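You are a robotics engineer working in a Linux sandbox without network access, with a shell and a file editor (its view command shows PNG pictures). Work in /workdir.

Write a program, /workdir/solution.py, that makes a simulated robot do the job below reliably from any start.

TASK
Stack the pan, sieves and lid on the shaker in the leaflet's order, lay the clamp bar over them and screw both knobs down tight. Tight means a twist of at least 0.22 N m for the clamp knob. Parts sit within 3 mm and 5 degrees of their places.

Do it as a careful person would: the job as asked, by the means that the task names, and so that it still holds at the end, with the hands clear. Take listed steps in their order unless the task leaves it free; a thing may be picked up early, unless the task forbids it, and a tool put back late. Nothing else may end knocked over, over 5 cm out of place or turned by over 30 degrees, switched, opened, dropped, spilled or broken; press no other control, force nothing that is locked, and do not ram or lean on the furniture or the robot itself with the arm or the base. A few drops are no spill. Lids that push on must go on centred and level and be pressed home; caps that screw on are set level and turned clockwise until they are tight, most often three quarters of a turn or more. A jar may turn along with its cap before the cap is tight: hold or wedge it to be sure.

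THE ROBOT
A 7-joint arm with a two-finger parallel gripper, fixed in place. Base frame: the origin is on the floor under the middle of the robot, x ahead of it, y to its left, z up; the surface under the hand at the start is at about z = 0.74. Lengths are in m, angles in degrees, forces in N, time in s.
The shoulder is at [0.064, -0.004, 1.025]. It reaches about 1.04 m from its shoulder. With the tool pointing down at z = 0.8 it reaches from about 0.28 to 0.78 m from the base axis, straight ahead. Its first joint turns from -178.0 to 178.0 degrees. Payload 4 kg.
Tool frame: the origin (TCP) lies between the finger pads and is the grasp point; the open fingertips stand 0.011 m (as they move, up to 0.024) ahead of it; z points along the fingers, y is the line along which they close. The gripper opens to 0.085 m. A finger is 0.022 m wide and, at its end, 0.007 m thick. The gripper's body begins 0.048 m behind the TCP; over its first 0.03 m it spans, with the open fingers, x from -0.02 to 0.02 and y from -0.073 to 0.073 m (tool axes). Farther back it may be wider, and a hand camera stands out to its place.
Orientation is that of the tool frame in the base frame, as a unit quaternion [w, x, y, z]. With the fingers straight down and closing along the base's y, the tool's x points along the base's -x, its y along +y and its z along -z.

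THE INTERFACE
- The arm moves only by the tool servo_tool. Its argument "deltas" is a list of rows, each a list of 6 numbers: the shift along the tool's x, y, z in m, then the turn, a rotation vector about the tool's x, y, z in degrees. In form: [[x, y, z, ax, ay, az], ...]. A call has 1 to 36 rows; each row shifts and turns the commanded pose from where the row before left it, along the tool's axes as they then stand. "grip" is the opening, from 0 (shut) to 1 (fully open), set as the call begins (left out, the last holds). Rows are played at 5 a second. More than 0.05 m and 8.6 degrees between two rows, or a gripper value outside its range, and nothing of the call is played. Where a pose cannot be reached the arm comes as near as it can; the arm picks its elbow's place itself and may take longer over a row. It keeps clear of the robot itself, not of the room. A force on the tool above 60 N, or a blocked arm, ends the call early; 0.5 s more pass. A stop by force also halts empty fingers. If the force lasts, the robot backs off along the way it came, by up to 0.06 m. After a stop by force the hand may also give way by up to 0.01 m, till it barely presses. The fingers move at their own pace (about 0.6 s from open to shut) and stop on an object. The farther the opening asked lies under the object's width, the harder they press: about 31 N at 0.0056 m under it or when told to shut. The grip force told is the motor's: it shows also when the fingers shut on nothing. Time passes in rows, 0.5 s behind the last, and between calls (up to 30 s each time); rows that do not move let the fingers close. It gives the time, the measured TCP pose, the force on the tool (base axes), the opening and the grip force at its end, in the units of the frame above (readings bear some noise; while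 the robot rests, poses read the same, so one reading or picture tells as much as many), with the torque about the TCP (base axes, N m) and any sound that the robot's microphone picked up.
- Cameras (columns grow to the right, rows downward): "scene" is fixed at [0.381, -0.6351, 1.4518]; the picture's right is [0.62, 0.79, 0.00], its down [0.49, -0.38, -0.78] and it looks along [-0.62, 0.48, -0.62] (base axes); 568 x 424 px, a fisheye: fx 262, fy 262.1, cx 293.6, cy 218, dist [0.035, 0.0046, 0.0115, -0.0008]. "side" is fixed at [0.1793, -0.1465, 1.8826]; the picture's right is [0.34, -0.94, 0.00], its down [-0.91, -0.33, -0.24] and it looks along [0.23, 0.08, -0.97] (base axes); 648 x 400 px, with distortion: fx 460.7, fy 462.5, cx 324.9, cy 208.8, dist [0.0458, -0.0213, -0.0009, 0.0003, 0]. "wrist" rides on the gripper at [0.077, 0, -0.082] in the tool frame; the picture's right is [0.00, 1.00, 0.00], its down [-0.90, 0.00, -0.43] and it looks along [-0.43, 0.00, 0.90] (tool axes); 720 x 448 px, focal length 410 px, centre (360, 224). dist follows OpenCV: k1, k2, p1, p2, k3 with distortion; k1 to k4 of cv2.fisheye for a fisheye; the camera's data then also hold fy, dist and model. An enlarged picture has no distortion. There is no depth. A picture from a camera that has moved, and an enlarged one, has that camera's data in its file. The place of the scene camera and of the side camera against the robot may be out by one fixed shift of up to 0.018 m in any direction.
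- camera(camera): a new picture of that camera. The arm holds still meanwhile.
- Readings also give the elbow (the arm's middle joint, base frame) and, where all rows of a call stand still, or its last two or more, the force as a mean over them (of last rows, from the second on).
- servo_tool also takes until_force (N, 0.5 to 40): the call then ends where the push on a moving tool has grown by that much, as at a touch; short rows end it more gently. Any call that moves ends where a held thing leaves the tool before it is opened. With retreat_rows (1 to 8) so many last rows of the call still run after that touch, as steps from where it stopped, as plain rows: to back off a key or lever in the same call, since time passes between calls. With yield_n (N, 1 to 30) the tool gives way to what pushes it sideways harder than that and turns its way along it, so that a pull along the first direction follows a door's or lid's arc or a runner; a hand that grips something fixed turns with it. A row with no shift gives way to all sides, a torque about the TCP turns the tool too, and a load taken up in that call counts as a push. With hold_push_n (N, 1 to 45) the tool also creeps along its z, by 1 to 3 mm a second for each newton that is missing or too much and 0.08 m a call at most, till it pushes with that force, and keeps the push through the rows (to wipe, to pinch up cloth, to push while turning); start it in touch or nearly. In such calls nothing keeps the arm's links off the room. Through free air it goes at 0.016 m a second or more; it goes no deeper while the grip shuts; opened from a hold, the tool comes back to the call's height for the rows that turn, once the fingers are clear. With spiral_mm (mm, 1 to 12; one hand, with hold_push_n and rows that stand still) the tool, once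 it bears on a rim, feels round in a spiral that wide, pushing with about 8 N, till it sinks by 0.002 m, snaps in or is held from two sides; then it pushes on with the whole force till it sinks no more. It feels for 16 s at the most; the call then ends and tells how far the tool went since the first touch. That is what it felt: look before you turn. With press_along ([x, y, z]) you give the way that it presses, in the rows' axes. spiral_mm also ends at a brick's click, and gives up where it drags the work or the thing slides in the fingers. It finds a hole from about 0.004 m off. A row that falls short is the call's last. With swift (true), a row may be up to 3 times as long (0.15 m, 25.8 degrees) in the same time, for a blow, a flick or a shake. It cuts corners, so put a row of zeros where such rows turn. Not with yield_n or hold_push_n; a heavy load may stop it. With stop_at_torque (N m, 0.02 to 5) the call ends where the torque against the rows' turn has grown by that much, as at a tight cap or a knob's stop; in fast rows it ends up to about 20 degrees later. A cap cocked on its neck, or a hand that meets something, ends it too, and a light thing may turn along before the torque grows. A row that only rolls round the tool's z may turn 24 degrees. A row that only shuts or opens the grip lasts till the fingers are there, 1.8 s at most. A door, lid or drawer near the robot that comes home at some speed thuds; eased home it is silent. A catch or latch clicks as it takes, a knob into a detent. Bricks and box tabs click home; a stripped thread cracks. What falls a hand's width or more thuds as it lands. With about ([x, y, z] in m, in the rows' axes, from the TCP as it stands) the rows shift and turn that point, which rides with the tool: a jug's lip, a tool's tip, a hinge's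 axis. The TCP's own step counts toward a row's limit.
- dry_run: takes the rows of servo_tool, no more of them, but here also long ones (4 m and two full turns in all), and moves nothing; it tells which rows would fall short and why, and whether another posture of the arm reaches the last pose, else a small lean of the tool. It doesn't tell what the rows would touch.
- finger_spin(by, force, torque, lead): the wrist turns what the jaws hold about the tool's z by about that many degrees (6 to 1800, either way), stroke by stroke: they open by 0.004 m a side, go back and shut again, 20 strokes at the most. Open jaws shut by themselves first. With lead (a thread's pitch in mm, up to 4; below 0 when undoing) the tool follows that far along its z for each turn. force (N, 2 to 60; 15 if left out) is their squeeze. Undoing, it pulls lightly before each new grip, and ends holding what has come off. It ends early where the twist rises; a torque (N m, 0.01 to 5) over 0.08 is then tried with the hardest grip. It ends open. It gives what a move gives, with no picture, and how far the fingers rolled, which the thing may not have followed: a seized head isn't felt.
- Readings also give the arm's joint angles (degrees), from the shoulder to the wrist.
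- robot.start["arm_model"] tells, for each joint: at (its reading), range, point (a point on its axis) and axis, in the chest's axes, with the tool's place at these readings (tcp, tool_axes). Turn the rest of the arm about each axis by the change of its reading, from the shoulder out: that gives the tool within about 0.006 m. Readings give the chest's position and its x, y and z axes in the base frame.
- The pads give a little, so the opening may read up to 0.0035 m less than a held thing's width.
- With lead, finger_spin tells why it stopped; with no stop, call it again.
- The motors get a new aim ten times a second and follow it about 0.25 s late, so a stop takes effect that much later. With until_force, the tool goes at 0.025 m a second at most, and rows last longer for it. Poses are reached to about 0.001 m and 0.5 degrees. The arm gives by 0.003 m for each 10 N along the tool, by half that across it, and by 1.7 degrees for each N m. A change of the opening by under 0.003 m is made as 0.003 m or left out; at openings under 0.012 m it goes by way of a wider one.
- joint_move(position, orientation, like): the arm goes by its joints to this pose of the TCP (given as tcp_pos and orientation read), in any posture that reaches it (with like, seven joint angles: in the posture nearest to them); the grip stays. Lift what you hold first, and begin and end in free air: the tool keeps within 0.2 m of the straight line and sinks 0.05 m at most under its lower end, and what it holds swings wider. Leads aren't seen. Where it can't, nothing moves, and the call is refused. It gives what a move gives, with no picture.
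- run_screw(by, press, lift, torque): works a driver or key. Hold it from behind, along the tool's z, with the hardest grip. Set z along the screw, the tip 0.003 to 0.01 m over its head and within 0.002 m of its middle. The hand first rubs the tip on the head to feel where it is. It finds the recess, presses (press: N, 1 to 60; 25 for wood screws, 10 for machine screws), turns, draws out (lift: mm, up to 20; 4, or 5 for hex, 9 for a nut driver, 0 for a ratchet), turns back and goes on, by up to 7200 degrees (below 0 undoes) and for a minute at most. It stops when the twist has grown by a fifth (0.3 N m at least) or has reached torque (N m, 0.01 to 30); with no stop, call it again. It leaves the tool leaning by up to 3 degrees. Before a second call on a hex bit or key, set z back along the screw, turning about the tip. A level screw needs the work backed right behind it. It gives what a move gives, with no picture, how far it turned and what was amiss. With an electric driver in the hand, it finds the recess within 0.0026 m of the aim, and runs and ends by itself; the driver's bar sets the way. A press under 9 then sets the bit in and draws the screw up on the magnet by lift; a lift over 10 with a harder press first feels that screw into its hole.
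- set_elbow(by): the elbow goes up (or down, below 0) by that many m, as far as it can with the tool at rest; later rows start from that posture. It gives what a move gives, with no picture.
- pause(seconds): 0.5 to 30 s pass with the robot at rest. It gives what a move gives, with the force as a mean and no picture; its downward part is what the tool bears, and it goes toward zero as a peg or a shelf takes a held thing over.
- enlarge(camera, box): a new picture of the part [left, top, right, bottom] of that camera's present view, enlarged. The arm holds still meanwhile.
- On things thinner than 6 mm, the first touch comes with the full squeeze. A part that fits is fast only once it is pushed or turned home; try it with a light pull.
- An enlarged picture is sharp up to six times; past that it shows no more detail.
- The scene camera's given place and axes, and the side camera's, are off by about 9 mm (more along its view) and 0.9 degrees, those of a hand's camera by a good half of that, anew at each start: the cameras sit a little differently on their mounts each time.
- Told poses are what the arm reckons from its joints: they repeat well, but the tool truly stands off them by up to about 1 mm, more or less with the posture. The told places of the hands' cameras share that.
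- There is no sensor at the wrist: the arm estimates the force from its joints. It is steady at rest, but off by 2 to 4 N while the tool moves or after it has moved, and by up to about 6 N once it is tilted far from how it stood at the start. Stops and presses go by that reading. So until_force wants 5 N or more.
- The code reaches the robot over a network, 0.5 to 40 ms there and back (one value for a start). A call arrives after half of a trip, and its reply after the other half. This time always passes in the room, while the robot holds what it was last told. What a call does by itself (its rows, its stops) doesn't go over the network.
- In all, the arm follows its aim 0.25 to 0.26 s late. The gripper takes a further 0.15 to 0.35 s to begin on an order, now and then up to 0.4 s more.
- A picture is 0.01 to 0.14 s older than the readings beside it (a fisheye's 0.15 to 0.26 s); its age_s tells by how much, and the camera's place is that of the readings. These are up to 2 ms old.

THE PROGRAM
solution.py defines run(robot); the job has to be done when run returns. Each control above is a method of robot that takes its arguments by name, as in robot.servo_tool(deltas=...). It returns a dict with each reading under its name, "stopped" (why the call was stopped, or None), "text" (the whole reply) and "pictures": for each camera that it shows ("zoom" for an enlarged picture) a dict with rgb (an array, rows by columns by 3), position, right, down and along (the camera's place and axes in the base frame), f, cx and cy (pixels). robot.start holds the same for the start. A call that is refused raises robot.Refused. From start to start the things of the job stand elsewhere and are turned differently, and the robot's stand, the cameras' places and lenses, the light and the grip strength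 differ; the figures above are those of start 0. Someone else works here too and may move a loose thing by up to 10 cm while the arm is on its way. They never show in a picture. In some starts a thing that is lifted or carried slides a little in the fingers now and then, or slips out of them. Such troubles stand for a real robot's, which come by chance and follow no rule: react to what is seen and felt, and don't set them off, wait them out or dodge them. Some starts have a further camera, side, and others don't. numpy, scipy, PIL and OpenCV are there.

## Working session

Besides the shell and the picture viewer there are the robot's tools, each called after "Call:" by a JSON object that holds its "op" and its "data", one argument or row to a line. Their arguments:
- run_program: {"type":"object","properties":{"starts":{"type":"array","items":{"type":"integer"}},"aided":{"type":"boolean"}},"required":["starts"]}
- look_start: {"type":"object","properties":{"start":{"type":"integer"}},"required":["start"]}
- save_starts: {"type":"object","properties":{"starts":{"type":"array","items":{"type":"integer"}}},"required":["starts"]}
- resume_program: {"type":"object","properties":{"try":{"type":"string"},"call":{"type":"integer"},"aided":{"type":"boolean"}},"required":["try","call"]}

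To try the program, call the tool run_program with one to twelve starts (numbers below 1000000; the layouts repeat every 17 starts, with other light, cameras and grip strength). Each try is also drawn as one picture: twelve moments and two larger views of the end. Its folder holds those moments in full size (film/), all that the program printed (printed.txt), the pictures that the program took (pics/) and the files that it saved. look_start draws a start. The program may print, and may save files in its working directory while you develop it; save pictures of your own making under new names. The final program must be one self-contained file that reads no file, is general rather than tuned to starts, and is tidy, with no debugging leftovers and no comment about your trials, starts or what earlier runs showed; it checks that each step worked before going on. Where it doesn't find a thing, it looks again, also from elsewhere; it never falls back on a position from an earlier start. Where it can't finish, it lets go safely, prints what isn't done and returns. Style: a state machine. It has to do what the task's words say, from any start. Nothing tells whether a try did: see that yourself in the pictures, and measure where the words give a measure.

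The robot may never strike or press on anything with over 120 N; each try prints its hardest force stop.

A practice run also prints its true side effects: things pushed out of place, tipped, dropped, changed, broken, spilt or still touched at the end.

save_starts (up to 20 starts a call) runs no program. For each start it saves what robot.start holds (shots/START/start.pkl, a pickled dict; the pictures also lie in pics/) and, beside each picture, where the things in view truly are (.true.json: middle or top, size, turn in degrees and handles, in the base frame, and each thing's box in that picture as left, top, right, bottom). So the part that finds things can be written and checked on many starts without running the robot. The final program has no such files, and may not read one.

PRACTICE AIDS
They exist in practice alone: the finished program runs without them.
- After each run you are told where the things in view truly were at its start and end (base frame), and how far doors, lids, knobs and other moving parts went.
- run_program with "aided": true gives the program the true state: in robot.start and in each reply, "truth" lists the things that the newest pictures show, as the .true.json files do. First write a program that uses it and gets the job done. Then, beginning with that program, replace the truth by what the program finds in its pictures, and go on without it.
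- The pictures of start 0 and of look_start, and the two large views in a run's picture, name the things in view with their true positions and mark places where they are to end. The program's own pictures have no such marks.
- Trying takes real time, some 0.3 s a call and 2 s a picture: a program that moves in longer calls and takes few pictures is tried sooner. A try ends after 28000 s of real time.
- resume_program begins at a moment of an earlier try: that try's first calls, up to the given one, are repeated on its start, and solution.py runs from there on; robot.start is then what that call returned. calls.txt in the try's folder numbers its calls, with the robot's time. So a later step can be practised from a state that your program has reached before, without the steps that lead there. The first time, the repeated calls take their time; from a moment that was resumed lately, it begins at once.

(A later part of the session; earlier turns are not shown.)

```bash
cd /workdir; cat dev/foot.py dev/x_topple.py; cat dev/ed.py dev/ld.py dev/show.py; cat runs/019_start110/out.txt | head -120
```

```text
# ======== development only
import pickle as _pk, traceback as _tb, time as _tm, base64 as _b64
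np.set_printoptions(suppress=True, precision=1, linewidth=250)
_L = open('out.txt', 'w', buffering=1); _LOG = []; _J = {}; _SNAPS = {}; _RESUME = None; _EXPERIMENT = None; _HOOK = None
def _say(*a): print(*a, file=_L)
def _f(p): return None if p is None else np.r_[np.array(p[:3]) * 1000, p[3:]]
def _d(p, q): return np.r_[(p[:3] - q[:3]) * 1000, wrap(p[3:] - q[3:])]
class _Spy:
    def __init__(s, r): s.r = r; s.start = r.start; s.Refused = r.Refused; s.n = 0; s.truth = None
    def __getattr__(s, name):
        def call(**kw):
            s.n += 1
            try: rep = getattr(s.r, name)(**kw)
            except s.r.Refused as e: _say('   REFUSED', name, e); print('REFUSED', name, str(e)[:100]); raise
            if rep.get('truth'): s.truth = rep['truth']
            if name in ('camera', 'enlarge'):
                j = _J['j']; p = dict(list(rep['pictures'].values())[0]); p['rgb'] = None
                _LOG.append(dict(call=s.n, state=_J.get('s'), part=j.part.name if j.part else None, pic=p, tool=j.arm.tool, gap=j.arm.gap, mount=j.mount.copy(), bench=j.bench, wood=j.wood,
                                 hold=j.hold, truth=rep.get('truth'), shaker=j.shaker, leaflet=j.leaflet, parts=[(q.name, None if q.pose is None else q.pose.copy(), q.seat.copy(), q.placed) for q in j.parts]))
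                _say(f'   #{s.n} pic {len(_LOG) - 1}')
            else:
                w, *xyz = rep['orientation']; T = np.eye(4); T[:3, :3] = Rotation.from_quat([*xyz, w]).as_matrix() @ TOOL_DOWN; T[:3, 3] = rep['tcp_pos']
                _say(f'   #{s.n}', name[:5], len(kw.get('deltas', [])), {k: v for k, v in kw.items() if k in ('grip', 'until_force', 'spiral_mm', 'by')} or '', f"t{rep['t']:.0f}", _f(pose_of(T)),
                     f"g{rep['finger_gap'] * 1000:.1f}", np.array(rep['contact_force']), np.round(rep['joint angles']).astype(int), rep.get('fingers rolled', ''), (rep['stopped'] or '')[:190])
                if 'spiral_mm' in kw: _say('   spiral', rep['text'][:400].replace('\n', ' | '))
            return rep
        return call
_step, _fit, _find = Job.step, fit_outline, find_parts
_KINDS = dict(SIEVE=SIEVE, PAN=PAN, LID=LID, BAR=BAR, KNOB=KNOB)
def _snap(j, state):
    d = {k: v for k, v in j.__dict__.items() if k not in ('arm', 'views', 'parts', 'part')}
    parts = [{**p.__dict__, 'kind': next(n for n, k in _KINDS.items() if k is p.kind)} for p in j.parts]
    d['grip'] = j.grip and j.grip.__dict__
    return _pk.dumps((state.name, d, parts, j.parts.index(j.part) if j.part else None))
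def _st(self, state):
    _J['s'] = state.name; _say(state.name, self.part.name if self.part else ''); _SNAPS.setdefault(self.arm.robot.n, _snap(self, state)); t0 = _tm.process_time()
    nxt = (_HOOK and _HOOK(self, state)) or _step(self, state)
    if _tm.process_time() - t0 > 8: _say('  cpu', round(_tm.process_time() - t0))
    if nxt is State.RECOVER:
        why = 'slip z%.0f' % ((self.arm.pose[2] - self.bench) * 1000) if 'left the tool' in self.trouble else self.trouble[:70]
        _say('  !!', self.trouble); print(f'#{self.arm.robot.n}', state.name, self.part and self.part.name, '-', why)
    if state is State.SURVEY: _say('  mount', self.mount[:3] * 1000, np.degrees(self.mount[3:]), self.bench, _f(self.shaker), _f(self.leaflet))
    if state is State.SEAT and self.part.pose is not None: _say('  seat err', self.part.name, _d(self.part.pose, self.part.seat))
    if state is State.VERIFY and self.part.pose is not None: _say('  verify err', self.part.name, _d(self.part.pose, self.resting_place()))
    return nxt
Job.step = _st
_fh, _fs, _fr = fit_held, fit_near, fit_on_rod
def fit_held(view, kind, hold, *a):
    p, s = _fh(view, kind, hold, *a); _say('  held', _J['j'].part.name, _f(pose_of(hold)), '->', _f(pose_of(np.linalg.inv(view.tool) @ frame(p))), round(s, 2)); return p, s
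def fit_on_rod(view, pose):
    p, s = _fr(view, pose); _say('  seated knob', _d(p, pose), round(s, 2)); return p, s
def fit_near(view, kind, pose, *a):
    p, s = _fs(view, kind, pose, *a); _say('  seated', _J['j'].part.name, _d(p, pose), round(s, 2)); return p, s
def find_parts(*a):
    F = _find(*a); _say('  found', *[f"{min(f.doubts, key=f.doubts.get, default='?')}{_f(f.pose)[[0, 1, 3]]}s{f.share:.2f}d{min(f.doubts.values(), default=9):.2f}" for f in F]); return F
_ff = find_fallen
def find_fallen(views, kind, *a):
    p, s = _ff(views, kind, *a); T = [(t['centre'], t['tilt']) for t in _J['j'].arm.robot.truth or [] if _J['j'].part.name in t['name']]
    _say('  fallen', p is not None and (carried(frame(p), kind.solid[:, 2].max() / 2 * UP) * 1000, round(tilt_of(p))), round(s, 2), 'truth', T); return p, s
def run(robot):
    j = _J['j'] = Job(_Spy(robot))
    try:
        if _RESUME:
            j.arm.robot.n = _RESUME[0]; name, d, parts, at = _pk.loads(_b64.b64decode(_RESUME[1])); j.__dict__.update(d); j.grip = j.grip and Grip(**j.grip)
            j.parts = [Part(**{k: v for k, v in {**p, 'kind': _KINDS[p['kind']]}.items() if k in Part.__dataclass_fields__}) for p in parts]; j.part = None if at is None else j.parts[at]; state = State[name]
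            if _EXPERIMENT: state = _EXPERIMENT(j, state) or State.END
            while state is not State.END: state = j.step(state)
        else: j.run()
    except Exception: _tb.print_exc(); _say(_tb.format_exc())
    _pk.dump(_LOG, open('log.pkl', 'wb')); _pk.dump(_SNAPS, open('snaps.pkl', 'wb'))
_TOPPLE = ['pan', 'green sieve', 'white sieve', 'lid', 'knob']
def _tilt(j, name):
    c = j.part.pose[:2]; T = [t for t in j.arm.robot.truth or [] if name in t['name']]
    t = min(T, key=lambda t: np.linalg.norm(t['centre'][:2] - c), default=None); return t and (t['tilt'], round(1000 * np.linalg.norm(t['centre'][:2] - c)))
def _topple(j, name):
    part = j.part = next(p for p in j.parts if p.name == name); arm = j.arm
    if arm.is_twisted(): j.withdraw()
    if j.step(State.LOCATE) is not State.PICK: return
    fake = pose_of(frame(part.pose) @ frame([0, 0, 2 * part.kind.waist, 0, 0, 180]))
    real, part.pose = part.pose, fake; j.grip = j.choose_grip(); part.pose = real
    arm.set_gap(j.grip.opening); j.travel(backed(j.grip.pose, APPROACH))
    part.pose = fake; state = State.PICK; out = []
    while state not in (State.CARRY, State.END, State.GIVE_UP):
        was = state; state = j.step(state)
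        if was is State.PUT_BACK: out.append(f'put l{arm.pose[4]:.0f} q{np.round(arm.reply["joint angles"]).astype(int)}')
        if was is State.PICK: out.append(f'pick l{j.grip.pose[4]:.0f}{"x" * j.grip.across}')
        if was in (State.SEARCH, State.LOCATE): out.append(f'{was.name[0]}{_tilt(j, name)}')
    print(name, *out, state.name)
    if state is State.CARRY: j.step(State.PUT_BACK)
def _HOOK(j, state):
    if state is State.CHOOSE and not _J.get('on'):
        _J['on'] = 1
        for name in _TOPPLE:
            try: _topple(j, name)
            except Setback as e: print(name, 'SETBACK', e); _say('SETBACK', e); j.withdraw()
        return State.FINISH
class F:
    def __init__(s,p): s.p='/workdir/'+p; s.s=open(s.p).read()
    def rep(s,a,b):
        assert s.s.count(a)>=1,a
        s.s=s.s.replace(a,b); open(s.p,'w').write(s.s); return s
    def span(s,a,b,new):
        i=s.s.index(a); j=s.s.index(b,i) if b else len(s.s)
        s.s=s.s[:i]+new+s.s[j:]; open(s.p,'w').write(s.s); return s
import sys,glob,pickle,types,numpy as np,cv2,time
np.set_printoptions(suppress=True,precision=4,linewidth=200)
src=''.join(open(f).read() for f in sorted(glob.glob('/workdir/src/*.py')))
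S=types.ModuleType('S'); sys.modules['S']=S; exec(compile(src,'/workdir/dev/_all.py','exec'),S.__dict__); open('/workdir/dev/_all.py','w').write(src)
def toolof(r):
    q=r['orientation']; T=np.eye(4); T[:3,:3]=S.Rotation.from_quat([q[1],q[2],q[3],q[0]]).as_matrix()@S.TOOL_DOWN; T[:3,3]=r['tcp_pos']; return T
def mkview(p,r,mount=np.zeros(6)):
    return S.View(p,toolof(r),r['finger_gap'],mount)
def survey(path):
    log=pickle.load(open(path,'rb'))
    V={l[0]:mkview(l[1],l[2]) for l in log}
    h=S.wood_hue(list(V.values()))
    for v in V.values(): v.balance(h)
    T={}
    for l in log:
        for t in l[3] or []: T[(t['name'],tuple(t['centre']))]=t
    return V,h,list(T.values())
SURV=['/workdir/runs/006_start2/log.pkl']+sorted(glob.glob('/workdir/runs/010_*/log.pkl'))
def mont(ims,out='/workdir/v/a.png',cols=2,size=(720,448)):
    L=[]
    for n,im in ims:
        im=cv2.resize(np.ascontiguousarray(im),size); cv2.putText(im,str(n),(5,20),0,0.6,(255,255,0),2); L.append(im)
    while len(L)%cols: L.append(np.zeros_like(L[0]))
    cv2.imwrite(out,np.vstack([np.hstack(L[i:i+cols]) for i in range(0,len(L),cols)])[...,::-1])

def calibrated(path):
    V,h,T=survey(path); m,z=pickle.load(open('/workdir/dev/M2.pkl','rb'))[path]
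    for v in V.values(): v.remount(m)
    return V,z,T
class Run:
    def __init__(s,name):
        s.dir=glob.glob(f'/workdir/runs/{name}')[0]; s.log=pickle.load(open(s.dir+'/log.pkl','rb'))
        s.files=[f for f in sorted(glob.glob(s.dir+'/pics/*_wrist.png')+glob.glob(s.dir+'/pics/*_zoom.png'),key=lambda f:int(f.split('/')[-1].split('_')[0])) if '/000_' not in f]
        s.files=s.files[-len(s.log):]; s.last=s.log[-1]
    def view(s,i):
        e=s.log[i]; p=dict(e['pic']); p['rgb']=cv2.imread(s.files[i])[...,::-1].copy()
        v=S.View(p,e['tool'],e['gap'],s.last['mount']); v.balance(s.last['wood']); return v
def draw(v,items,k=1,gamma=0.75):
    im=cv2.resize((255*(v.rgb/255.)**gamma).astype('u1'),None,fx=k,fy=k,interpolation=cv2.INTER_CUBIC)
    for (o,p),c in zip(items,[(255,0,255),(0,255,0),(0,255,255),(255,0,0)]*5):
        if p is None: continue
        M=S.frame(p)
        for q in v.pixels(S.carried(M,o(S.local(M,v.eye))[0])): cv2.circle(im,tuple(int(a) for a in ((q.clip(-1e4,1e4)+.5)*k-.5).round()),1,c,-1)
    return im
def f(p): return np.r_[np.array(p[:3])*1000,p[3:]].round(1)
from ld import *
# show.py run:pic ...
ims=[]
for a in sys.argv[1:]:
    n,i=a.split(':'); r=Run(n); v=r.view(int(i)); ims.append((a,draw(v,[])))
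mont(ims)
SURVEY 
   #1 servo 4 {'grip': 1.0} t1 [ 439.5 -136.2 1137.5 -179.8    0.     0.1] g85.2 [-0.3  0.3 -0.5] [   2   13   30   77   -6   92 -153]  
   #2 pic 0
   #3 joint 0  t10 [ 398.9 -121.8 1150.1  -20.    -0.     0.2] g85.2 [0.7 0.8 0.1] [-18   6   2  81   0  93   0]  
   #4 servo 21  t15 [ 417.9  280.4 1158.1    0.1   11.7   -0. ] g85.2 [0.7 0.5 1.1] [ 28  14 -21  72  14  87 -48]  
   #5 pic 1
   #6 servo 10  t17 [ 600.   299.9 1170.9    0.3   32.3   -0.3] g85.2 [0.8 0.5 2.3] [ 28  24 -18  62  31  71 -47]  
   #7 pic 2
   #8 servo 16  t21 [ 619.8  -28.9 1169.7    0.3   31.8   -0.2] g85.2 [0.8 0.9 0.1] [-16  12 -15  79   3  57   2]  
   #9 pic 3
   #10 servo 17  t25 [ 579.  -360.4 1168.4   -0.1   32.     0.3] g85.2 [2.8 0.9 0.1] [-53  28 -14  56 -15  72  43]  
   #11 pic 4
   #12 servo 9  t27 [ 420.2 -378.4 1160.2   -0.3   12.1    0. ] g85.2 [-0.1  0.7  0.3] [-57  24  -9  56  -6  92  48]  
   #13 pic 5
   #14 servo 17  t31 [ 439.5  -50.4 1159.3    0.1   12.2    0.1] g85.2 [1.1 0.9 1.2] [-28   1 -19  86  -2  81   9]  
   #15 pic 6
   #16 servo 22  t42 [ 539.6    0.3 1078.5  -90.     8.3    0. ] g85.2 [0.6 1.8 0.1] [  -4   24  -15   71   14   87 -101]  
   #17 pic 7
   #18 servo 21  t47 [ 540.4    0.2 1078.5   -0.2    7.9   -0.1] g85.2 [1.4 0.5 1.2] [-24  21 -35  79  14  76 -11]  
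   #19 pic 8
   #20 servo 21  t52 [ 540.2    0.6 1078.6   90.1    8.1   -0. ] g85.2 [0.4 1.5 0.1] [-36  34 -58  70  21  88  73]  
   #21 pic 9
  cpu 11
  mount [4.1 2.  5.5] [ 0.5  0.1 -0.1] 0.7391946399830316 [540.3   0.7 739.2  90.2  -0.    0. ] [788.  240.  739.2   7.5   0.    0. ]
READ 
   #22 servo 28  t63 [ 608.6  216.2 1158.9    8.1   48.    -0.3] g85.2 [1.  1.6 1.6] [  6  11 -29  94  41  38 -49]  
   #23 pic 10
  found knob[589.7 190.8  26.3]s0.77d0.00 knob[ 482.  -285.9   53.3]s0.75d0.00 bar[ 646.8 -190.4   91.1]s0.74d0.00 white sieve[476.9 236.8   0. ]s0.73d0.09 blue sieve[ 672.9 -387.4    0. ]s0.71d0.25 lid[ 523.2 -404.9    0. ]s0.69d0.00 yellow sieve[ 403.8 -373.5    0. ]s0.66d0.02 red sieve[ 763.  -152.7    0. ]s0.62d0.01 orange sieve[593.3 300.8   0. ]s0.60d0.12 green sieve[439.7 355.3   0. ]s0.60d0.12 purple sieve[419.7  66.7   0. ]s0.59d0.23 pan[685.9 105.4   0. ]s0.55d0.03
  cpu 16
CHOOSE 
LOCATE pan
   #24 servo 4 {'grip': 0.23529411764705882} t82 [ 608.6  216.2 1158.9    8.1   48.    -0.3] g20.4 [1.1 1.7 1.5] [  6  11 -29  94  41  38 -49]  
   #25 servo 16  t86 [708.4  72.4 854.4   9.5  -9.8   0.3] g20.4 [ 1.8  0.8 -0.2] [  2  70 -28  24  25  98  -3]  
   #26 pic 11
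  found knob[589.6 190.5  26. ]s0.74d0.00 pan[685.3 104.8   0. ]s0.66d0.13
   #27 servo 4 {'grip': 1.0} t94 [708.5  72.5 854.6   9.5  -9.8   0.3] g85.2 [1.8 0.8 0. ] [  2  70 -28  24  25  98  -3]  
   #28 servo 5  t95 [685.2 104.6 841.9  11.9  -0.1  -0.1] g85.2 [1.2 1.4 0.3] [ -2  58 -30  56  26  71 -12]  
PICK pan
   #29 servo 5  t97 [684.6 104.9 801.7  11.9  -0.1   0. ] g85.2 [0.8 1.9 1.8] [ -3  61 -30  59  28  67 -13]  
   #30 servo 10 {'until_force': 10} t99 [685.5 104.9 762.3  12.4  -0.1   0. ] g85.2 [1.5 0.7 0.2] [ -2  64 -29  60  29  63 -13]  
   #31 servo 4 {'grip': 0.0} t101 [685.5 105.  762.5  12.4  -0.1   0. ] g79.6 [ 1.2  1.2 -0.3] [ -2  64 -29  60  29  63 -13]  
   #32 servo 5  t103 [685.8 104.4 776.1  11.9  -0.2   0. ] g79.6 [ 0.3  0.5 -1.1] [ -2  63 -29  59  28  64 -13]  
   #33 servo 7  t104 [685.  104.8 841.8  11.9  -0.   -0.1] g79.2 [ 1.7  1.5 -1.3] [ -2  58 -30  57  26  71 -12]  
PUT_BACK pan
   #34 servo 18  t109 [549.4 460.6 831.   13.3   0.4   0.1] g79.2 [ 1.2  0.7 -0.9] [ 34  64 -28  44  26  76 -41]  
   #35 servo 4  t110 [551.  460.  795.3  13.2  -0.3   0.2] g79.2 [ 0.4 -0.2 -0.6] [ 34  66 -27  45  26  73 -41]  
   #36 servo 19 {'until_force': 6} t114 [550.2 460.1 762.3  13.2  -0.2   0. ] g79.2 [-0.4  0.9  0.9] [ 34  69 -28  46  27  70 -42]  stopped in row 15: the force on the tool changed by as much as was asked; the commanded pose now lies on the row's line, as far along as the tool got
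   #37 servo 4 {'grip': 1.0} t115 [550.2 460.1 762.3  13.2  -0.2   0. ] g85.2 [-0.1  0.8  0.5] [ 34  69 -28  46  27  70 -42]  
   #38 servo 8  t117 [550.9 460.4 842.2  13.2  -0.2   0. ] g85.2 [0.6 0.  0.3] [ 35  64 -28  42  25  78 -40]  
CHOOSE pan
LOCATE pan
   #39 servo 4 {'grip': 0.23529411764705882} t121 [550.9 460.3 842.   13.2  -0.2   0. ] g19.6 [0.8 0.1 0.3] [ 35  64 -28  42  25  78 -40]  
   #40 servo 8  t123 [566.  421.  855.1  -1.8 -10.1  -0. ] g19.6 [-0.3  1.  -0.3] [ 31  69 -28  28  19  93 -46]  
   #41 pic 12
  found white sieve[476.6 235.7   0. ]s0.79d0.27 orange sieve[593.1 299.7   0. ]s0.77d0.56 pan[549.8 460.2   0. ]s0.71d0.16
PICK pan
   #42 servo 5  t126 [558.2 420.9 816.   -1.8 -10.1  -0. ] g19.6 [ 0.4  1.7 -0.1] [ 30  69 -27  35  18  86 -47]  
   #43 servo 11 {'until_force': 10} t128 [552.4 422.4 776.   -1.9  -9.6  -0.2] g19.6 [ 0.5  1.3 -0.1] [ 30  71 -27  40  19  80 -48]  
   #44 servo 4 {'grip': 0.0} t130 [552.4 422.3 776.   -1.9  -9.6  -0.2] g4.4 [0.5 1.  0.3] [ 30  71 -27  40  19  80 -48]  
   #45 servo 6  t132 [551.7 421.7 791.6  -1.8  -9.9   0.3] g4.4 [ 1.2 -0.5 -1.2] [ 30  70 -29  40  20  81 -48]  
   #46 servo 7  t133 [562.1 420.9 836.9  -1.8 -10.3   0.1] g0.0 [ 1.4  1.2 -0.1] [ 30  69 -29  32  19  90 -46]  stopped in row 4: the held thing left the tool; the commanded pose is now the measured one
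  !! stopped in row 4: the held thing left the tool; the commanded pose is now the measured one
RECOVER pan
   #47 servo 4 {'grip': 0.23529411764705882} t135 [562.  420.9 836.6  -1.8 -10.3   0.1] g20.1 [ 1.4  0.8 -0.6] [ 30  69 -29  32  19  90 -46]  
CHOOSE pan
SEARCH pan
   #48 servo 4 {'grip': 1.0} t137 [562.  420.9 836.6  -1.8 -10.3   0.1] g85.2 [ 1.6  0.9 -0.5] [ 30  69 -29  32  19  90 -46]  
   #49 servo 10  t139 [ 561.3  395.6 1035.5  -37.5  -10.1    0.2] g85.2 [-0.6 -0.4  0.5] [ 30  58 -24  18  11 108 -78]  
   #50 pic 13
  !! there is no clear way
RECOVER pan
CHOOSE pan
SEARCH pan
   #51 servo 4 {'grip': 1.0} t141 [ 561.3  395.6 1035.1  -37.5  -10.1    0.1] g85.2 [-0.8 -0.3  0.4] [ 30  58 -24  18  11 108 -78]  
   #52 servo 11  t144 [ 570.7  408.1 1034.4  -77.4   -9.8   -0.1] g85.2 [ 1.   0.1 -0.7] [  29   51  -22   32    8   94 -119]  
   #53 pic 14
   #54 servo 23  t149 [ 509.8  393.1 1034.8   22.6   -9.8    0.3] g85.2 [ 1.4  0.8 -0.2] [ 34  56 -29  23  20 112 -24]  
   #55 pic 15
  found white sieve[477.1 236.4   0. ]s0.79d0.06 orange sieve[593.8 300.    0. ]s0.77d0.41 green sieve[439.9 355.5   0. ]s0.65d0.26 pan[556.4 446.5   0. ]s0.60d0.20
  fallen False 0.0 truth [([0.556, 0.446, 0.752], 0)]
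LOCATE pan
   #56 servo 4 {'grip': 0.23529411764705882} t155 [ 509.8  393.1 1034.8   22.6   -9.8    0.3] g20.4 [ 1.6  0.6 -0.2] [ 34  56 -29  23  20 112 -24]  
   #57 servo 13  t158 [524.4 474.4 854.   72.2  -9.9   0. ] g20.4 [-0.7  0.2  1.4] [ 44  73 -27  19  29 100  20]  
   #58 pic 16
  found ?[593.5 299.8   0. ]s0.84d9.00 ?[439.7 354.4   0. ]s0.78d9.00 pan[556.3 445.6   0. ]s0.64d0.17
PICK pan
   #59 servo 5  t161 [523.3 466.4 816.   71.7 -10.1   0.1] g20.4 [0.5 2.7 0.1] [ 41  73 -31  28  32  93  17]  
   #60 servo 11 {'until_force': 10} t164 [520.1 460.8 776.4  71.7 -10.1   0.1] g20.4 [0.7 1.  0.4] [ 40  73 -30  34  32  87  15]  
   #61 servo 4 {'grip': 0.0} t166 [519.9 460.9 776.3  72.2 -10.1   0.2] g3.6 [ 0.9  1.6 -0.1] [ 40  73 -30  34  32  87  15]  
   #62 servo 5  t167 [521.4 461.1 791.2  71.6 -10.1  -0.3] g3.6 [ 1.4  0.9 -1.2] [ 40  72 -30  33  32  88  15]  
   #63 servo 7  t169 [524.3 473.5 854.3  72.1 -10.   -0.3] g3.6 [ 1.2  1.2 -1.7] [ 43  72 -29  20  32 100  20]  
PUT_BACK pan
   #64 servo 9  t172 [511.  453.7 829.4 102.9 -10.1   0.2] g3.6 [ 0.5  1.4 -1.2] [ 39  66 -34  44  38  85  40]  
   #65 servo 3  t173 [511.5 454.1 816.2 103.5 -10.1   0.4] g3.6 [ 0.7  0.9 -0.5] [ 38  66 -34  45  38  83  40]  
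   #66 servo 19 {'until_force': 6} t177 [511.1 453.8 776.3 103.3  -9.8  -0.3] g3.6 [-0.7  1.5  0.9] [ 38  68 -33  48  39  78  38]  stopped in row 17: the force on the tool changed by as much as was asked; the commanded pose now lies on the row's line, as far along as the tool got
   #67 servo 4 {'grip': 0.23529411764705882} t178 [511.5 454.1 776.4 103.3  -9.8  -0.3] g20.1 [0.  0.5 0.8] [ 38  68 -33  48  39  78  38]  
   #68 servo 8  t181 [507.6 468.  854.4 103.3 -10.   -0.3] g20.1 [-0.4  0.9  0.5] [ 41  65 -33  40  37  88  41]  
LOCATE green sieve
   #69 servo 17  t185 [465.5 327.  855.7  42.6  -0.    0. ] g20.1 [1.  2.  0.1] [ 23  43 -28  86  22  57 -14]  
   #70 pic 17
  found green sieve[439.6 355.1   0. ]s0.81d0.48 white sieve[477.1 236.4   0. ]s0.80d0.07 orange sieve[593.6 300.2   0. ]s0.78d0.53
   #71 servo 4 {'grip': 1.0} t190 [465.5 327.  855.6  42.7  -0.    0. ] g85.2 [0.7 1.9 0.2] [ 23  43 -28  86  22  57 -14]  
   #72 servo 22  t195 [433.9 410.4 829.1  96.1 -40.2  -0.1] g85.2 [1.2 2.1 2.4] [ 55  74 -22  33  42 111  30]  
   #73 servo 3  t196 [434.2 410.6 821.4  96.1 -40.2  -0.1] g85.2 [0.  2.3 1.9] [ 55  75 -22  33  42 110  30]  
PICK green sieve
   #74 servo 5  t198 [436.4 385.6 791.6  95.9 -39.7   0.1] g85.2 [0.6 2.3 0.5] [ 52  73 -22  44  41 102  26]  
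   #75 servo 11 {'until_force': 10} t200 [438.3 359.6 759.7  96.1 -40.1   0.3] g85.2 [ 0.5  3.1 -0.6] [ 49  73 -23  51  42  97  23]  
   #76 servo 4 {'grip': 0.0} t202 [438.3 359.7 759.9  96.1 -40.1   0.3] g80.4 [-0.1  2.9 -0.4] [ 49  73 -23  51  42  97  23]  
   #77 servo 6  t204 [439.1 359.4 776.   96.1 -40.   -0.1] g80.4 [0.7 1.4 0. ] [ 49  71 -23  52  42  98  23]  
   #78 servo 7  t206 [433.4 410.  821.4  95.9 -40.   -0.2] g80.4 [0.2 0.8 1. ] [ 54  74 -22  34  42 110  30]  
PUT_BACK green sieve
   #79 servo 22  t211 [458.7 549.8 822.5  54.2   9.8   0.3] g80.4 [0.8 0.3 1.1] [ 42  58 -29  60  30  57 -16]  
   #80 servo 3  t212 [459.  549.2 828.4  53.9  10.   -0.2] g80.4 [1.  0.7 0.9] [ 42  58 -29  60  30  58 -17]  
   #81 servo 4  t213 [458.5 550.2 865.8  53.9  10.3  -0.1] g80.4 [ 0.6  1.  -0.3] [ 42  55 -30  59  28  62 -16]  
   #82 servo 18  t218 [457.8 549.5 866.   52.8  84.8   1.3] g80.4 [0.9 2.  1.5] [ 72  67  24 118  -5 -85 -22]  
   #83 servo 26 {'until_force': 6} t224 [458.8 550.4 796.   51.4  85.3   2.7] g80.4 [ 0.6  1.8 -0.2] [ 71  77  22 112  -9 -90 -23]  
   #84 servo 4 {'grip': 1.0} t225 [458.8 550.3 796.   51.4  85.3   2.7] g85.2 [0.8 1.8 0.2] [ 71  77  22 112  -9 -90 -23]  
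   #85 servo 8  t228 [412.  486.7 803.1  51.   85.2   3.1] g85.2 [0.9 0.4 0.6] [  72   79   20  126  -12 -105  -25]  
CHOOSE green sieve
   #86 servo 4  t229 [412.1 486.6 828.7  51.   85.2   3.1] g85.2 [ 1.6  1.2 -0.4] [  72   75   21  128  -10 -103  -24]  
```

```bash
cd /workdir; sed -n 120,330p runs/019_start110/out.txt | cut -c1-200; cat runs/019_start110/printed.txt; cat runs/019_start115/printed.txt
```

```text
   #86 servo 4  t229 [412.1 486.6 828.7  51.   85.2   3.1] g85.2 [ 1.6  1.2 -0.4] [  72   75   21  128  -10 -103  -24]  
   #87 servo 15  t232 [ 411.   487.7 1150.4   53.1   85.2    0.9] g85.2 [0.7 1.6 0.2] [ 83  16  36 130   8 -50 -14]  
   #88 servo 3  t234 [ 411.7  486.4 1150.4   53.1   85.2    0.9] g85.2 [1.1 2.1 0.6] [ 83  16  36 130   8 -50 -14]  
   #89 joint 0  t241 [ 271.1  291.7 1150.3   54.3    0.2   -0.2] g85.2 [-0.3  0.7  0.4] [56  6  3 81  0 93  0]  
LOCATE pan
   #90 servo 4 {'grip': 0.23529411764705882} t245 [ 270.9  291.9 1150.3   54.3    0.1    0.1] g20.1 [ 1.4 -0.5 -0.1] [56  6  3 81  0 93  1]  
   #91 servo 19  t249 [512.4 477.4 854.9  87.9 -10.1  -0.2] g20.1 [1.1 1.  0.5] [49 67 -3 29  9 92 37]  
   #92 pic 18
  found pan[549.8 459.3   0. ]s0.65d0.14
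PICK pan
   #93 servo 5  t252 [511.9 470.  815.9  88.3 -10.2   0.2] g20.1 [0.3 2.1 0.7] [48 67 -4 36 10 86 37]  
   #94 servo 11 {'until_force': 10} t255 [512.3 464.  775.3  88.3  -9.7   0.1] g20.1 [0.3 1.2 0.2] [48 68 -4 41 10 79 37]  
   #95 servo 4 {'grip': 0.0} t257 [512.2 464.1 775.4  88.3  -9.7   0.2] g4.1 [-0.1  1.   0.9] [47 68 -4 41 10 79 37]  
   #96 servo 6  t259 [511.  463.4 791.2  88.3 -10.   -0.2] g4.1 [1.7 0.9 0.9] [48 67 -4 41 10 80 37]  
   #97 servo 7  t260 [511.5 477.9 854.4  87.8 -10.4  -0. ] g4.1 [1.2 1.4 0. ] [49 67 -3 28  9 93 37]  
PUT_BACK pan
   #98 servo 11  t263 [578.9 439.4 829.1 129.9  -9.5   0.1] g4.4 [ 0.  -0.4 -1.2] [42 64 -9 40 18 78 80]  
   #99 servo 3  t265 [578.6 438.1 815.5 129.8  -9.7  -0.4] g4.4 [ 0.2  0.3 -0.5] [42 64 -9 42 18 75 79]  
   #100 servo 19 {'until_force': 6} t268 [578.4 437.8 775.3 129.9  -9.7  -0.1] g4.4 [-0.5  1.2  1.9] [42 67 -8 44 18 71 78]  stopped in row 17: the force on the tool changed by as much as was asked; t
   #101 servo 4 {'grip': 0.23529411764705882} t270 [578.4 437.9 775.4 129.9  -9.7  -0.2] g20.1 [-0.1  1.3  1.5] [42 67 -8 44 18 71 78]  
   #102 servo 8  t272 [570.1 448.9 854.4 129.9  -9.7  -0.2] g20.1 [1.4 2.1 1.5] [43 63 -9 38 18 81 80]  
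LOCATE white sieve
   #103 servo 26  t278 [458.7 269.6 856.5  29.7  -0.4  -0. ] g20.1 [ 2.2  0.3 -0.2] [38 35  7 95 -5 50  0]  
   #104 pic 19
  found knob[589.3 190.8  27.2]s0.90d0.00 white sieve[476.7 236.    0. ]s0.80d0.03
   #105 servo 4 {'grip': 1.0} t282 [458.7 269.7 856.5  29.7  -0.4  -0. ] g85.2 [ 2.2  0.6 -0.3] [38 35  7 95 -5 50  0]  
   #106 servo 20  t287 [494.  289.1 828.4  71.8 -39.9  -0. ] g85.2 [0.1 1.1 1.4] [ 45  69   5  41  14 105  29]  
   #107 servo 3  t288 [493.9 289.1 821.9  71.8 -39.9  -0.1] g85.2 [-0.8  1.5  2. ] [ 45  70   5  41  14 104  29]  
PICK white sieve
   #108 servo 5  t290 [486.1 264.4 790.9  72.5 -40.1   0.1] g85.2 [-0.5  2.   1.8] [45 68  5 51 15 96 28]  
   #109 servo 10 {'until_force': 10} t292 [478.6 240.3 760.1  71.9 -40.2   0.1] g85.2 [0.6 2.3 1.2] [44 68  5 58 15 90 26]  
   #110 servo 4 {'grip': 0.0} t294 [478.7 240.4 760.4  71.9 -40.2   0.1] g80.4 [1.1 2.4 1.1] [44 68  5 58 15 90 26]  
   #111 servo 6  t296 [477.3 239.3 774.9  71.9 -40.2   0.1] g80.4 [ 0.8  3.2 -0.2] [44 67  6 58 14 90 27]  
   #112 servo 7  t298 [493.5 289.4 821.8  72.3 -39.6   0. ] g80.4 [0.6 2.  0.5] [ 46  69   6  42  14 104  29]  
PUT_BACK white sieve
   #113 servo 4  t300 [493.5 288.9 859.7  72.3 -39.6   0. ] g80.4 [-1.   0.7  1. ] [ 46  66   6  41  14 107  31]  
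   #114 servo 36  t308 [ 590.4 -497.6  859.3   71.1  -39.9   -0.3] g80.4 [-0.6  1.5  0.3] [-23  64  13  48  31  65  87]  
   #115 servo 9  t310 [ 551.4 -555.5  859.3   70.9  -40.    -0.3] g80.4 [1.  2.9 0.2] [-29  63  13  50  32  60  91]  
   #116 servo 5  t312 [ 551.9 -556.1  794.6   70.8  -40.4   -0.5] g80.4 [1.2 1.  0.4] [-28  68  14  51  33  55  86]  
   #117 servo 19 {'until_force': 6} t315 [ 552.2 -556.5  761.    71.4  -40.4    0.4] g80.4 [0.5 1.7 1.9] [-28  72  14  50  33  54  84]  stopped in row 14: the force on the tool changed by as much as w
   #118 servo 4 {'grip': 1.0} t317 [ 552.2 -556.5  761.1   71.4  -40.4    0.4] g85.2 [0.  1.4 1.2] [-28  72  14  50  33  54  84]  
   #119 servo 8  t319 [ 568.1 -506.8  821.5   71.4  -40.4    0.4] g85.2 [-0.2  1.   0.6] [-24  65  14  54  33  59  84]  
CHOOSE white sieve
LOCATE pan
   #120 servo 4 {'grip': 0.23529411764705882} t322 [ 568.3 -506.8  821.8   71.5  -40.6    0.4] g19.6 [-1.   0.4  1. ] [-24  65  14  54  33  59  84]  
   #121 servo 3  t323 [ 569.2 -507.1  828.9   71.5  -40.6    0.4] g19.6 [ 1.1  1.7 -0.3] [-24  64  14  54  32  59  84]  
   #122 servo 36  t331 [609.5 407.7 857.7 112.2 -11.8   0.1] g19.6 [ 0.  -0.5  0.3] [40 68 -7 26 17 90 69]  
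   #123 servo 9  t333 [565.7 458.3 859.2 114.8  -9.6  -0.1] g19.6 [1.9 0.9 1.7] [44 67 -8 29 16 88 66]  
   #124 servo 3  t334 [568.1 458.7 855.7 114.9 -10.3  -0.2] g19.6 [-0.3  0.3  0.1] [45 68 -8 27 17 89 66]  
   #125 pic 20
  found ?[593.6 299.9   0. ]s0.79d9.00 pan[610.8 459.5   0. ]s0.67d0.10
PICK pan
   #126 servo 5  t337 [570.9 451.9 815.7 115.  -10.    0.1] g19.6 [0.7 1.  1.4] [44 69 -8 32 17 84 66]  
   #127 servo 11 {'until_force': 10} t340 [575.1 446.3 776.6 115.   -9.9   0.2] g19.6 [-0.8  1.1  1.2] [43 71 -8 35 17 79 65]  
   #128 servo 4 {'grip': 0.0} t342 [575.1 446.4 776.6 115.   -9.9   0.2] g4.4 [-0.3  1.6  0.9] [43 71 -8 35 17 79 65]  
   #129 servo 5  t343 [574.5 445.9 790.8 114.5  -9.9  -0.1] g4.4 [ 0.2  0.6 -0.1] [43 70 -8 35 17 80 65]  
   #130 servo 7  t345 [568.3 459.5 854.6 115.   -9.9  -0. ] g4.4 [ 0.7  1.3 -1. ] [45 68 -8 26 16 90 66]  
PUT_BACK pan
   #131 servo 6  t347 [579.  438.  829.4 129.6 -10.1   0.3] g4.4 [-0.1  1.3  0.7] [ 42  64 -10  40  19  78  79]  
   #132 servo 3  t348 [578.4 437.8 816.6 130.1 -10.   -0.1] g4.4 [0.3 2.3 0. ] [ 42  65 -10  42  20  76  79]  
   #133 servo 19 {'until_force': 6} t352 [578.7 437.9 776.6 130.1 -10.   -0.1] g4.4 [0.5 2.3 1.9] [ 41  67 -10  44  20  71  78]  stopped in row 17: the force on the tool changed by as much as was aske
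   #134 servo 4 {'grip': 0.23529411764705882} t354 [578.7 437.9 776.8 130.1 -10.   -0.1] g20.1 [0.9 2.3 1.9] [ 41  67 -10  44  20  71  78]  
   #135 servo 8  t356 [569.7 448.4 855.1 130.1 -10.   -0.1] g20.1 [-0.5  1.  -0.1] [ 43  63 -10  38  19  81  79]  
LOCATE lid
   #136 servo 4 {'grip': 0.44705882352941173} t358 [569.8 448.3 855.1 130.1 -10.   -0.1] g38.1 [-0.4  1.1  0.2] [ 43  63 -10  38  19  81  79]  
   #137 servo 36  t365 [ 530.2 -395.9  857.4  -38.8   -0.3    0. ] g38.1 [1.  0.  0.5] [-34  51  14  63 -12  68   8]  
   #138 servo 5  t367 [ 521.3 -404.3  857.5  -41.2   -0.2   -0.1] g38.1 [0.6 0.  1.5] [-35  51  14  63 -12  68   8]  
   #139 pic 21
  found lid[ 522.9 -404.9    0. ]s0.79d0.00 ?[ 402.8 -372.8    0. ]s0.75d9.00
   #140 servo 4 {'grip': 1.0} t372 [ 521.3 -404.3  857.4  -41.2   -0.2   -0.1] g85.2 [ 0.7 -0.2  1.4] [-35  51  14  63 -12  68   8]  
   #141 servo 32  t379 [ 551.4 -357.1  829.6   59.6  -39.8   -0.4] g85.2 [ 0.4  1.6 -0.7] [-11  59  15  66  29  67  65]  
   #142 servo 3  t380 [ 550.5 -356.8  818.4   60.1  -40.     0.2] g85.2 [-0.7  0.9 -0.6] [-11  60  15  66  29  66  64]  
PICK lid
   #143 servo 5  t381 [ 538.  -377.9  788.6   60.   -40.     0.3] g85.2 [ 0.3  1.1 -0.4] [-13  62  15  68  30  62  64]  
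   #144 servo 11 {'until_force': 10} t384 [ 525.9 -401.1  757.3   59.9  -39.9   -0.2] g85.2 [0.3 0.9 0.4] [-15  65  16  69  31  57  63]  
   #145 servo 4 {'grip': 0.0} t386 [ 526.  -401.   757.7   60.1  -40.    -0.3] g80.1 [-0.3  1.6 -0.3] [-15  64  16  69  31  57  63]  
   #146 servo 6  t388 [ 525.2 -401.1  772.2   60.1  -40.    -0.3] g80.1 [ 0.7  1.2 -1.3] [-15  63  16  70  31  58  64]  
   #147 servo 7  t390 [ 550.9 -356.4  819.2   59.9  -40.     0.1] g80.1 [0.1 1.3 0.6] [-11  60  14  66  29  66  64]  
PUT_BACK lid
   #148 servo 3  t392 [ 551.  -356.8  829.2   59.9  -40.     0.1] g80.1 [-0.2  1.8 -0.4] [-11  59  14  66  29  67  65]  
   #149 servo 16  t396 [ 817.6 -346.2  828.5  125.3  -40.1    0.1] g80.1 [ 0.4  2.6 -0.8] [-17  66  -3  49  43  40 114]  
   #150 servo 3  t397 [ 817.6 -345.   808.4  125.2  -40.     0.1] g80.1 [1.1 2.3 0. ] [-17  67  -2  50  44  38 112]  
   #151 servo 19 {'until_force': 6} t401 [ 818.3 -345.2  757.9  125.5  -39.9   -0. ] g80.1 [-0.2  3.1  0.5] [-16  72   0  50  45  34 109]  
   #152 servo 4 {'grip': 1.0} t403 [ 818.3 -345.2  757.9  125.5  -39.9   -0. ] g85.2 [-0.4  3.   1.4] [-16  72   0  50  45  34 109]  
   #153 servo 8  t405 [ 788.4 -303.5  819.3  125.7  -40.    -0. ] g85.2 [0.2 2.  0.3] [-12  61   2  63  46  33 104]  
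CHOOSE lid
LOCATE pan
   #154 servo 5  t436 [ 788.5 -304.2  889.3  125.5  -39.9   -0. ] g85.2 [0.5 2.1 2. ] [-14  56  -2  60  44  40 111]  
   #155 servo 36  t444 [578.  478.7 891.2 135.  -23.8   0.1] g85.2 [-0.8  0.5 -0.3] [52 71 -8 16 31 96 83]  
   #156 servo 2  t445 [578.  478.7 891.1 135.  -23.8   0.1] g85.2 [-0.7  0.3 -0.2] [52 71 -8 16 31 96 83]  
   #157 servo 5  t446 [584.6 484.4 834.5 135.2 -24.1  -0.4] g85.2 [0.3 1.5 1.5] [52 74 -8 20 31 89 80]  
   #158 pic 22
  found ?[594.4 299.2   0. ]s0.78d9.00 pan[610.6 460.6   0. ]s0.68d0.08
   #159 servo 4 {'grip': 0.23529411764705882} t450 [584.7 484.5 834.6 135.2 -24.   -0.5] g20.1 [0.3 1.5 1.7] [52 74 -8 20 31 89 80]  
   #160 servo 10  t453 [568.2 460.9 855.5 115.  -10.1   0.3] g20.1 [-0.7 -0.2  0.7] [ 44  69 -13  24  22  91  66]  
  cpu 31
PICK pan
   #161 servo 5  t455 [571.9 453.4 815.  114.9  -9.8   0.2] g20.1 [-0.3  0.5  0.6] [ 42  69 -13  32  22  84  64]  
   #162 servo 10 {'until_force': 10} t457 [574.3 447.4 776.4 114.7 -10.2  -0.3] g20.1 [0.7 2.5 0.9] [ 42  71 -13  36  22  79  63]  
   #163 servo 4 {'grip': 0.0} t459 [574.2 447.4 776.3 114.9 -10.2  -0.2] g3.6 [0.1 2.6 0.6] [ 42  71 -13  36  22  79  63]  
   #164 servo 5  t460 [574.2 447.5 791.6 114.9 -10.2  -0.2] g3.6 [ 0.4  1.9 -1. ] [ 42  70 -13  35  22  80  63]  
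   #165 servo 7  t462 [568.8 459.1 854.8 114.9  -9.8   0.3] g3.6 [ 0.6  1.5 -0.7] [ 44  69 -13  25  21  91  66]  
PUT_BACK pan
   #166 servo 6  t464 [578.5 437.9 828.9 129.6 -10.2   0. ] g3.6 [-0.9  2.5 -1. ] [ 40  64 -15  41  24  78  77]  
   #167 servo 3  t465 [578.6 438.2 816.8 130.2 -10.3   0. ] g3.6 [-0.2  1.2 -0.5] [ 40  65 -15  41  24  77  77]  
   #168 servo 19 {'until_force': 6} t469 [578.7 437.5 776.4 129.8 -10.2   0.2] g3.6 [-0.8  1.2  0.4] [ 40  68 -14  43  24  73  76]  stopped in row 17: the force on the tool changed by as much as was a
   #169 servo 4 {'grip': 0.23529411764705882} t471 [578.8 437.6 776.6 129.8 -10.2   0.2] g20.1 [-0.5  1.7  0. ] [ 40  68 -14  43  24  73  76]  
   #170 servo 8  t473 [569.7 448.5 855.  129.8 -10.2   0.2] g20.1 [-0.3 -1.2 -0.4] [ 42  64 -15  37  24  82  77]  
LOCATE knob
   #171 servo 4 {'grip': 0.5411764705882353} t475 [569.8 448.5 855.1 129.8 -10.2   0.2] g46.1 [-0.2 -0.8 -0.1] [ 42  64 -15  37  24  82  77]  
   #172 servo 26  t481 [589.2 190.7 849.7  27.3   0.2  -0.1] g46.1 [1.1 0.9 0.5] [20 44  0 77  0 58  8]  
   #173 pic 23
  found orange sieve[592.8 300.4   0. ]s0.73d0.09 knob[589.7 190.7  27.1]s0.70d0.00
   #174 servo 4 {'grip': 0.5341176470588235} t484 [589.2 190.8 849.6  27.3   0.2  -0.1] g46.1 [1.2 0.8 0.4] [20 44  0 77  0 58  8]  
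   #175 servo 19  t489 [603.  240.3 838.   75.1 -31.9   0.1] g46.1 [-1.2  1.7  0. ] [ 34  72   1  29  20 104  42]  
PICK knob
   #176 servo 5  t490 [597.2 220.1 803.5  75.1 -31.9   0.1] g46.1 [-0.6  1.3  0.1] [33 70  1 39 20 95 40]  
   #177 servo 10 {'until_force': 10} t493 [592.  199.8 769.4  74.8 -32.   -0.4] g46.1 [1.8 1.7 0.5] [32 70  1 47 21 88 38]  
   #178 servo 4 {'grip': 0.0} t494 [592.  200.  769.6  74.8 -32.   -0.4] g29.6 [0.2 1.7 0.5] [32 70  1 47 21 88 38]  
   #179 servo 6  t496 [591.9 199.  784.7  75.2 -31.9   0.2] g0.0 [0.7 0.8 1.2] [32 68  1 46 21 90 39]  stopped in row 6: the held thing left the tool; the commanded pose is now the measured one
  !! stopped in row 6: the held thing left the tool; the commanded pose is now the measured one
RECOVER knob
   #180 servo 4 {'grip': 0.5341176470588235} t498 [592.  199.1 784.8  75.2 -31.9   0.2] g45.6 [0.5 0.9 1.2] [32 68  1 46 21 90 39]  
   #181 servo 4 {'grip': 0.5341176470588235} t499 [592.  199.1 784.8  75.2 -31.9   0.2] g45.6 [0.6 0.9 1.4] [32 68  1 46 21 90 39]  
   #182 servo 7  t501 [602.8 240.8 837.3  75.2 -32.    0.1] g45.6 [0.8 1.7 0.6] [ 34  72   1  29  20 104  42]  
CHOOSE knob
LOCATE pan
   #183 servo 4 {'grip': 1.0} t507 [602.8 240.8 837.4  75.2 -32.    0.1] g85.2 [0.9 1.9 0.4] [ 34  72   1  29  20 104  42]  
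   #184 servo 18  t511 [601.2 451.6 840.7  39.1   7.9   0.1] g85.2 [-0.3  0.   0.2] [38 59 -4 48  4 65 -2]  
   #185 pic 24
  found pan[609.9 458.8   0. ]s0.66d0.20
   #186 servo 4 {'grip': 0.23529411764705882} t515 [600.8 451.6 840.6  39.1   8.1  -0.2] g20.1 [0.2 0.5 0.5] [38 59 -4 48  4 64 -3]  
   #187 servo 22  t520 [567.3 458.7 854.7 114.6  -9.9   0.2] g20.1 [0.8 0.5 0.5] [ 44  68 -10  26  18  90  66]  
PICK pan
   #188 servo 5  t522 [570.9 451.3 815.5 115.1  -9.9   0.2] g20.1 [ 0.4  2.1 -1. ] [ 43  69 -10  33  19  83  65]  
   #189 servo 11 {'until_force': 10} t524 [573.6 446.4 775.1 115.  -10.2  -0.2] g20.1 [ 0.2  2.3 -0.1] [ 43  70 -10  36  19  78  64]  
   #190 servo 4 {'grip': 0.0} t526 [573.6 446.4 775.1 114.7 -10.2  -0.1] g4.4 [1.  1.2 2. ] [ 43  70 -10  36  19  78  64]  
   #191 servo 6  t528 [573.4 445.4 791.3 114.7 -10.2  -0.1] g4.4 [0.5 1.2 0. ] [ 43  69 -10  36  19  80  64]  
   #192 servo 7  t530 [568.1 457.7 854.6 114.7 -10.2  -0.1] g4.4 [ 1.6  0.8 -1.9] [ 44  68 -10  28  18  89  66]  
PUT_BACK pan
   #193 servo 6  t532 [578.1 438.7 828.9 129.9  -9.8  -0.3] g4.4 [ 0.8  0.6 -0.5] [ 41  64 -12  41  21  77  78]  
   #194 servo 3  t533 [578.4 438.5 816.1 130.  -10.1   0.1] g4.4 [-0.2  1.8 -0.5] [ 41  65 -12  41  21  77  78]  
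   #195 servo 19 {'until_force': 6} t537 [578.8 438.3 775.1 130.  -10.4   0.1] g4.4 [0.1 1.  2.1] [ 41  68 -11  43  22  72  77]  stopped in row 17: the force on the tool changed by as much as was aske
   #196 servo 4 {'grip': 0.23529411764705882} t538 [578.9 438.3 775.2 130.  -10.4   0.1] g20.1 [0.5 1.6 1.7] [ 41  68 -11  43  22  72  77]  
   #197 servo 8  t541 [569.4 449.9 853.  130.  -10.4   0.1] g20.1 [0.6 1.3 0.5] [ 43  64 -12  38  21  82  78]  
  cpu 73
FINISH pan
   #198 servo 3  t542 [569.4 449.8 852.8 130.  -10.4   0.1] g20.1 [0.8 1.4 0.5] [ 43  64 -12  38  21  82  78]  
   #199 servo 15  t545 [ 486.5  376.7 1150.4  130.   -10.5    0. ] g20.1 [-0.2  0.8  0.9] [ 44  43 -13  26  20 114  84]  
   #200 servo 3  t546 [ 486.6  376.7 1150.3  130.   -10.5    0. ] g20.1 [-0.2  0.8  0.9] [ 44  43 -13  26  20 114  84]  
   #201 joint 0  t551 [ 329.5  238.6 1150.5   41.5   -0.     0. ] g20.1 [-0.4  0.6  0. ] [39  6 -3 80  0 93  0]  
#46 PICK pan - slip z98
#50 SEARCH pan - there is no clear way
pan pick l-0x put l-0 q[ 35  64 -28  42  25  78 -40] L(0, 1) pick l-10 S(0, 13) S(0, 1) L(0, 1) pick l-10 CARRY
green sieve pick l-40x put l85 q[  72   79   20  126  -12 -105  -25] L(180, 132) pick l-10 CARRY
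white sieve pick l-40x put l-40 q[-24  65  14  54  33  59  84] L(0, 1023) pick l-10 CARRY
lid pick l-40x put l-40 q[-12  61   2  63  46  33 104] L(0, 837) pick l-10 CARRY
#179 PICK knob - slip z46
knob pick l-32x L(0, 285) pick l-10 CARRY
pan pick l-40x put l-40 q[ 68  70 -35  50  51 105  23] L(0, 1) pick l-10 CARRY
green sieve pick l-32x put l-32 q[ 48  73 -33  35  50 105  34] L(0, 189) pick l-10 CARRY
white sieve pick l-40x put l85 q[  50   75    0  120    0 -100    0] L(180, 206) pick l-10 CARRY
lid pick l-40x put l-40 q[-72  80  20  18 -46 114 -43] L(0, 903) pick l-10 CARRY
knob pick l-40x put l-41 q[-43  62  31  64 -45 100 -18] L(0, 395) pick l-10 CARRY
```

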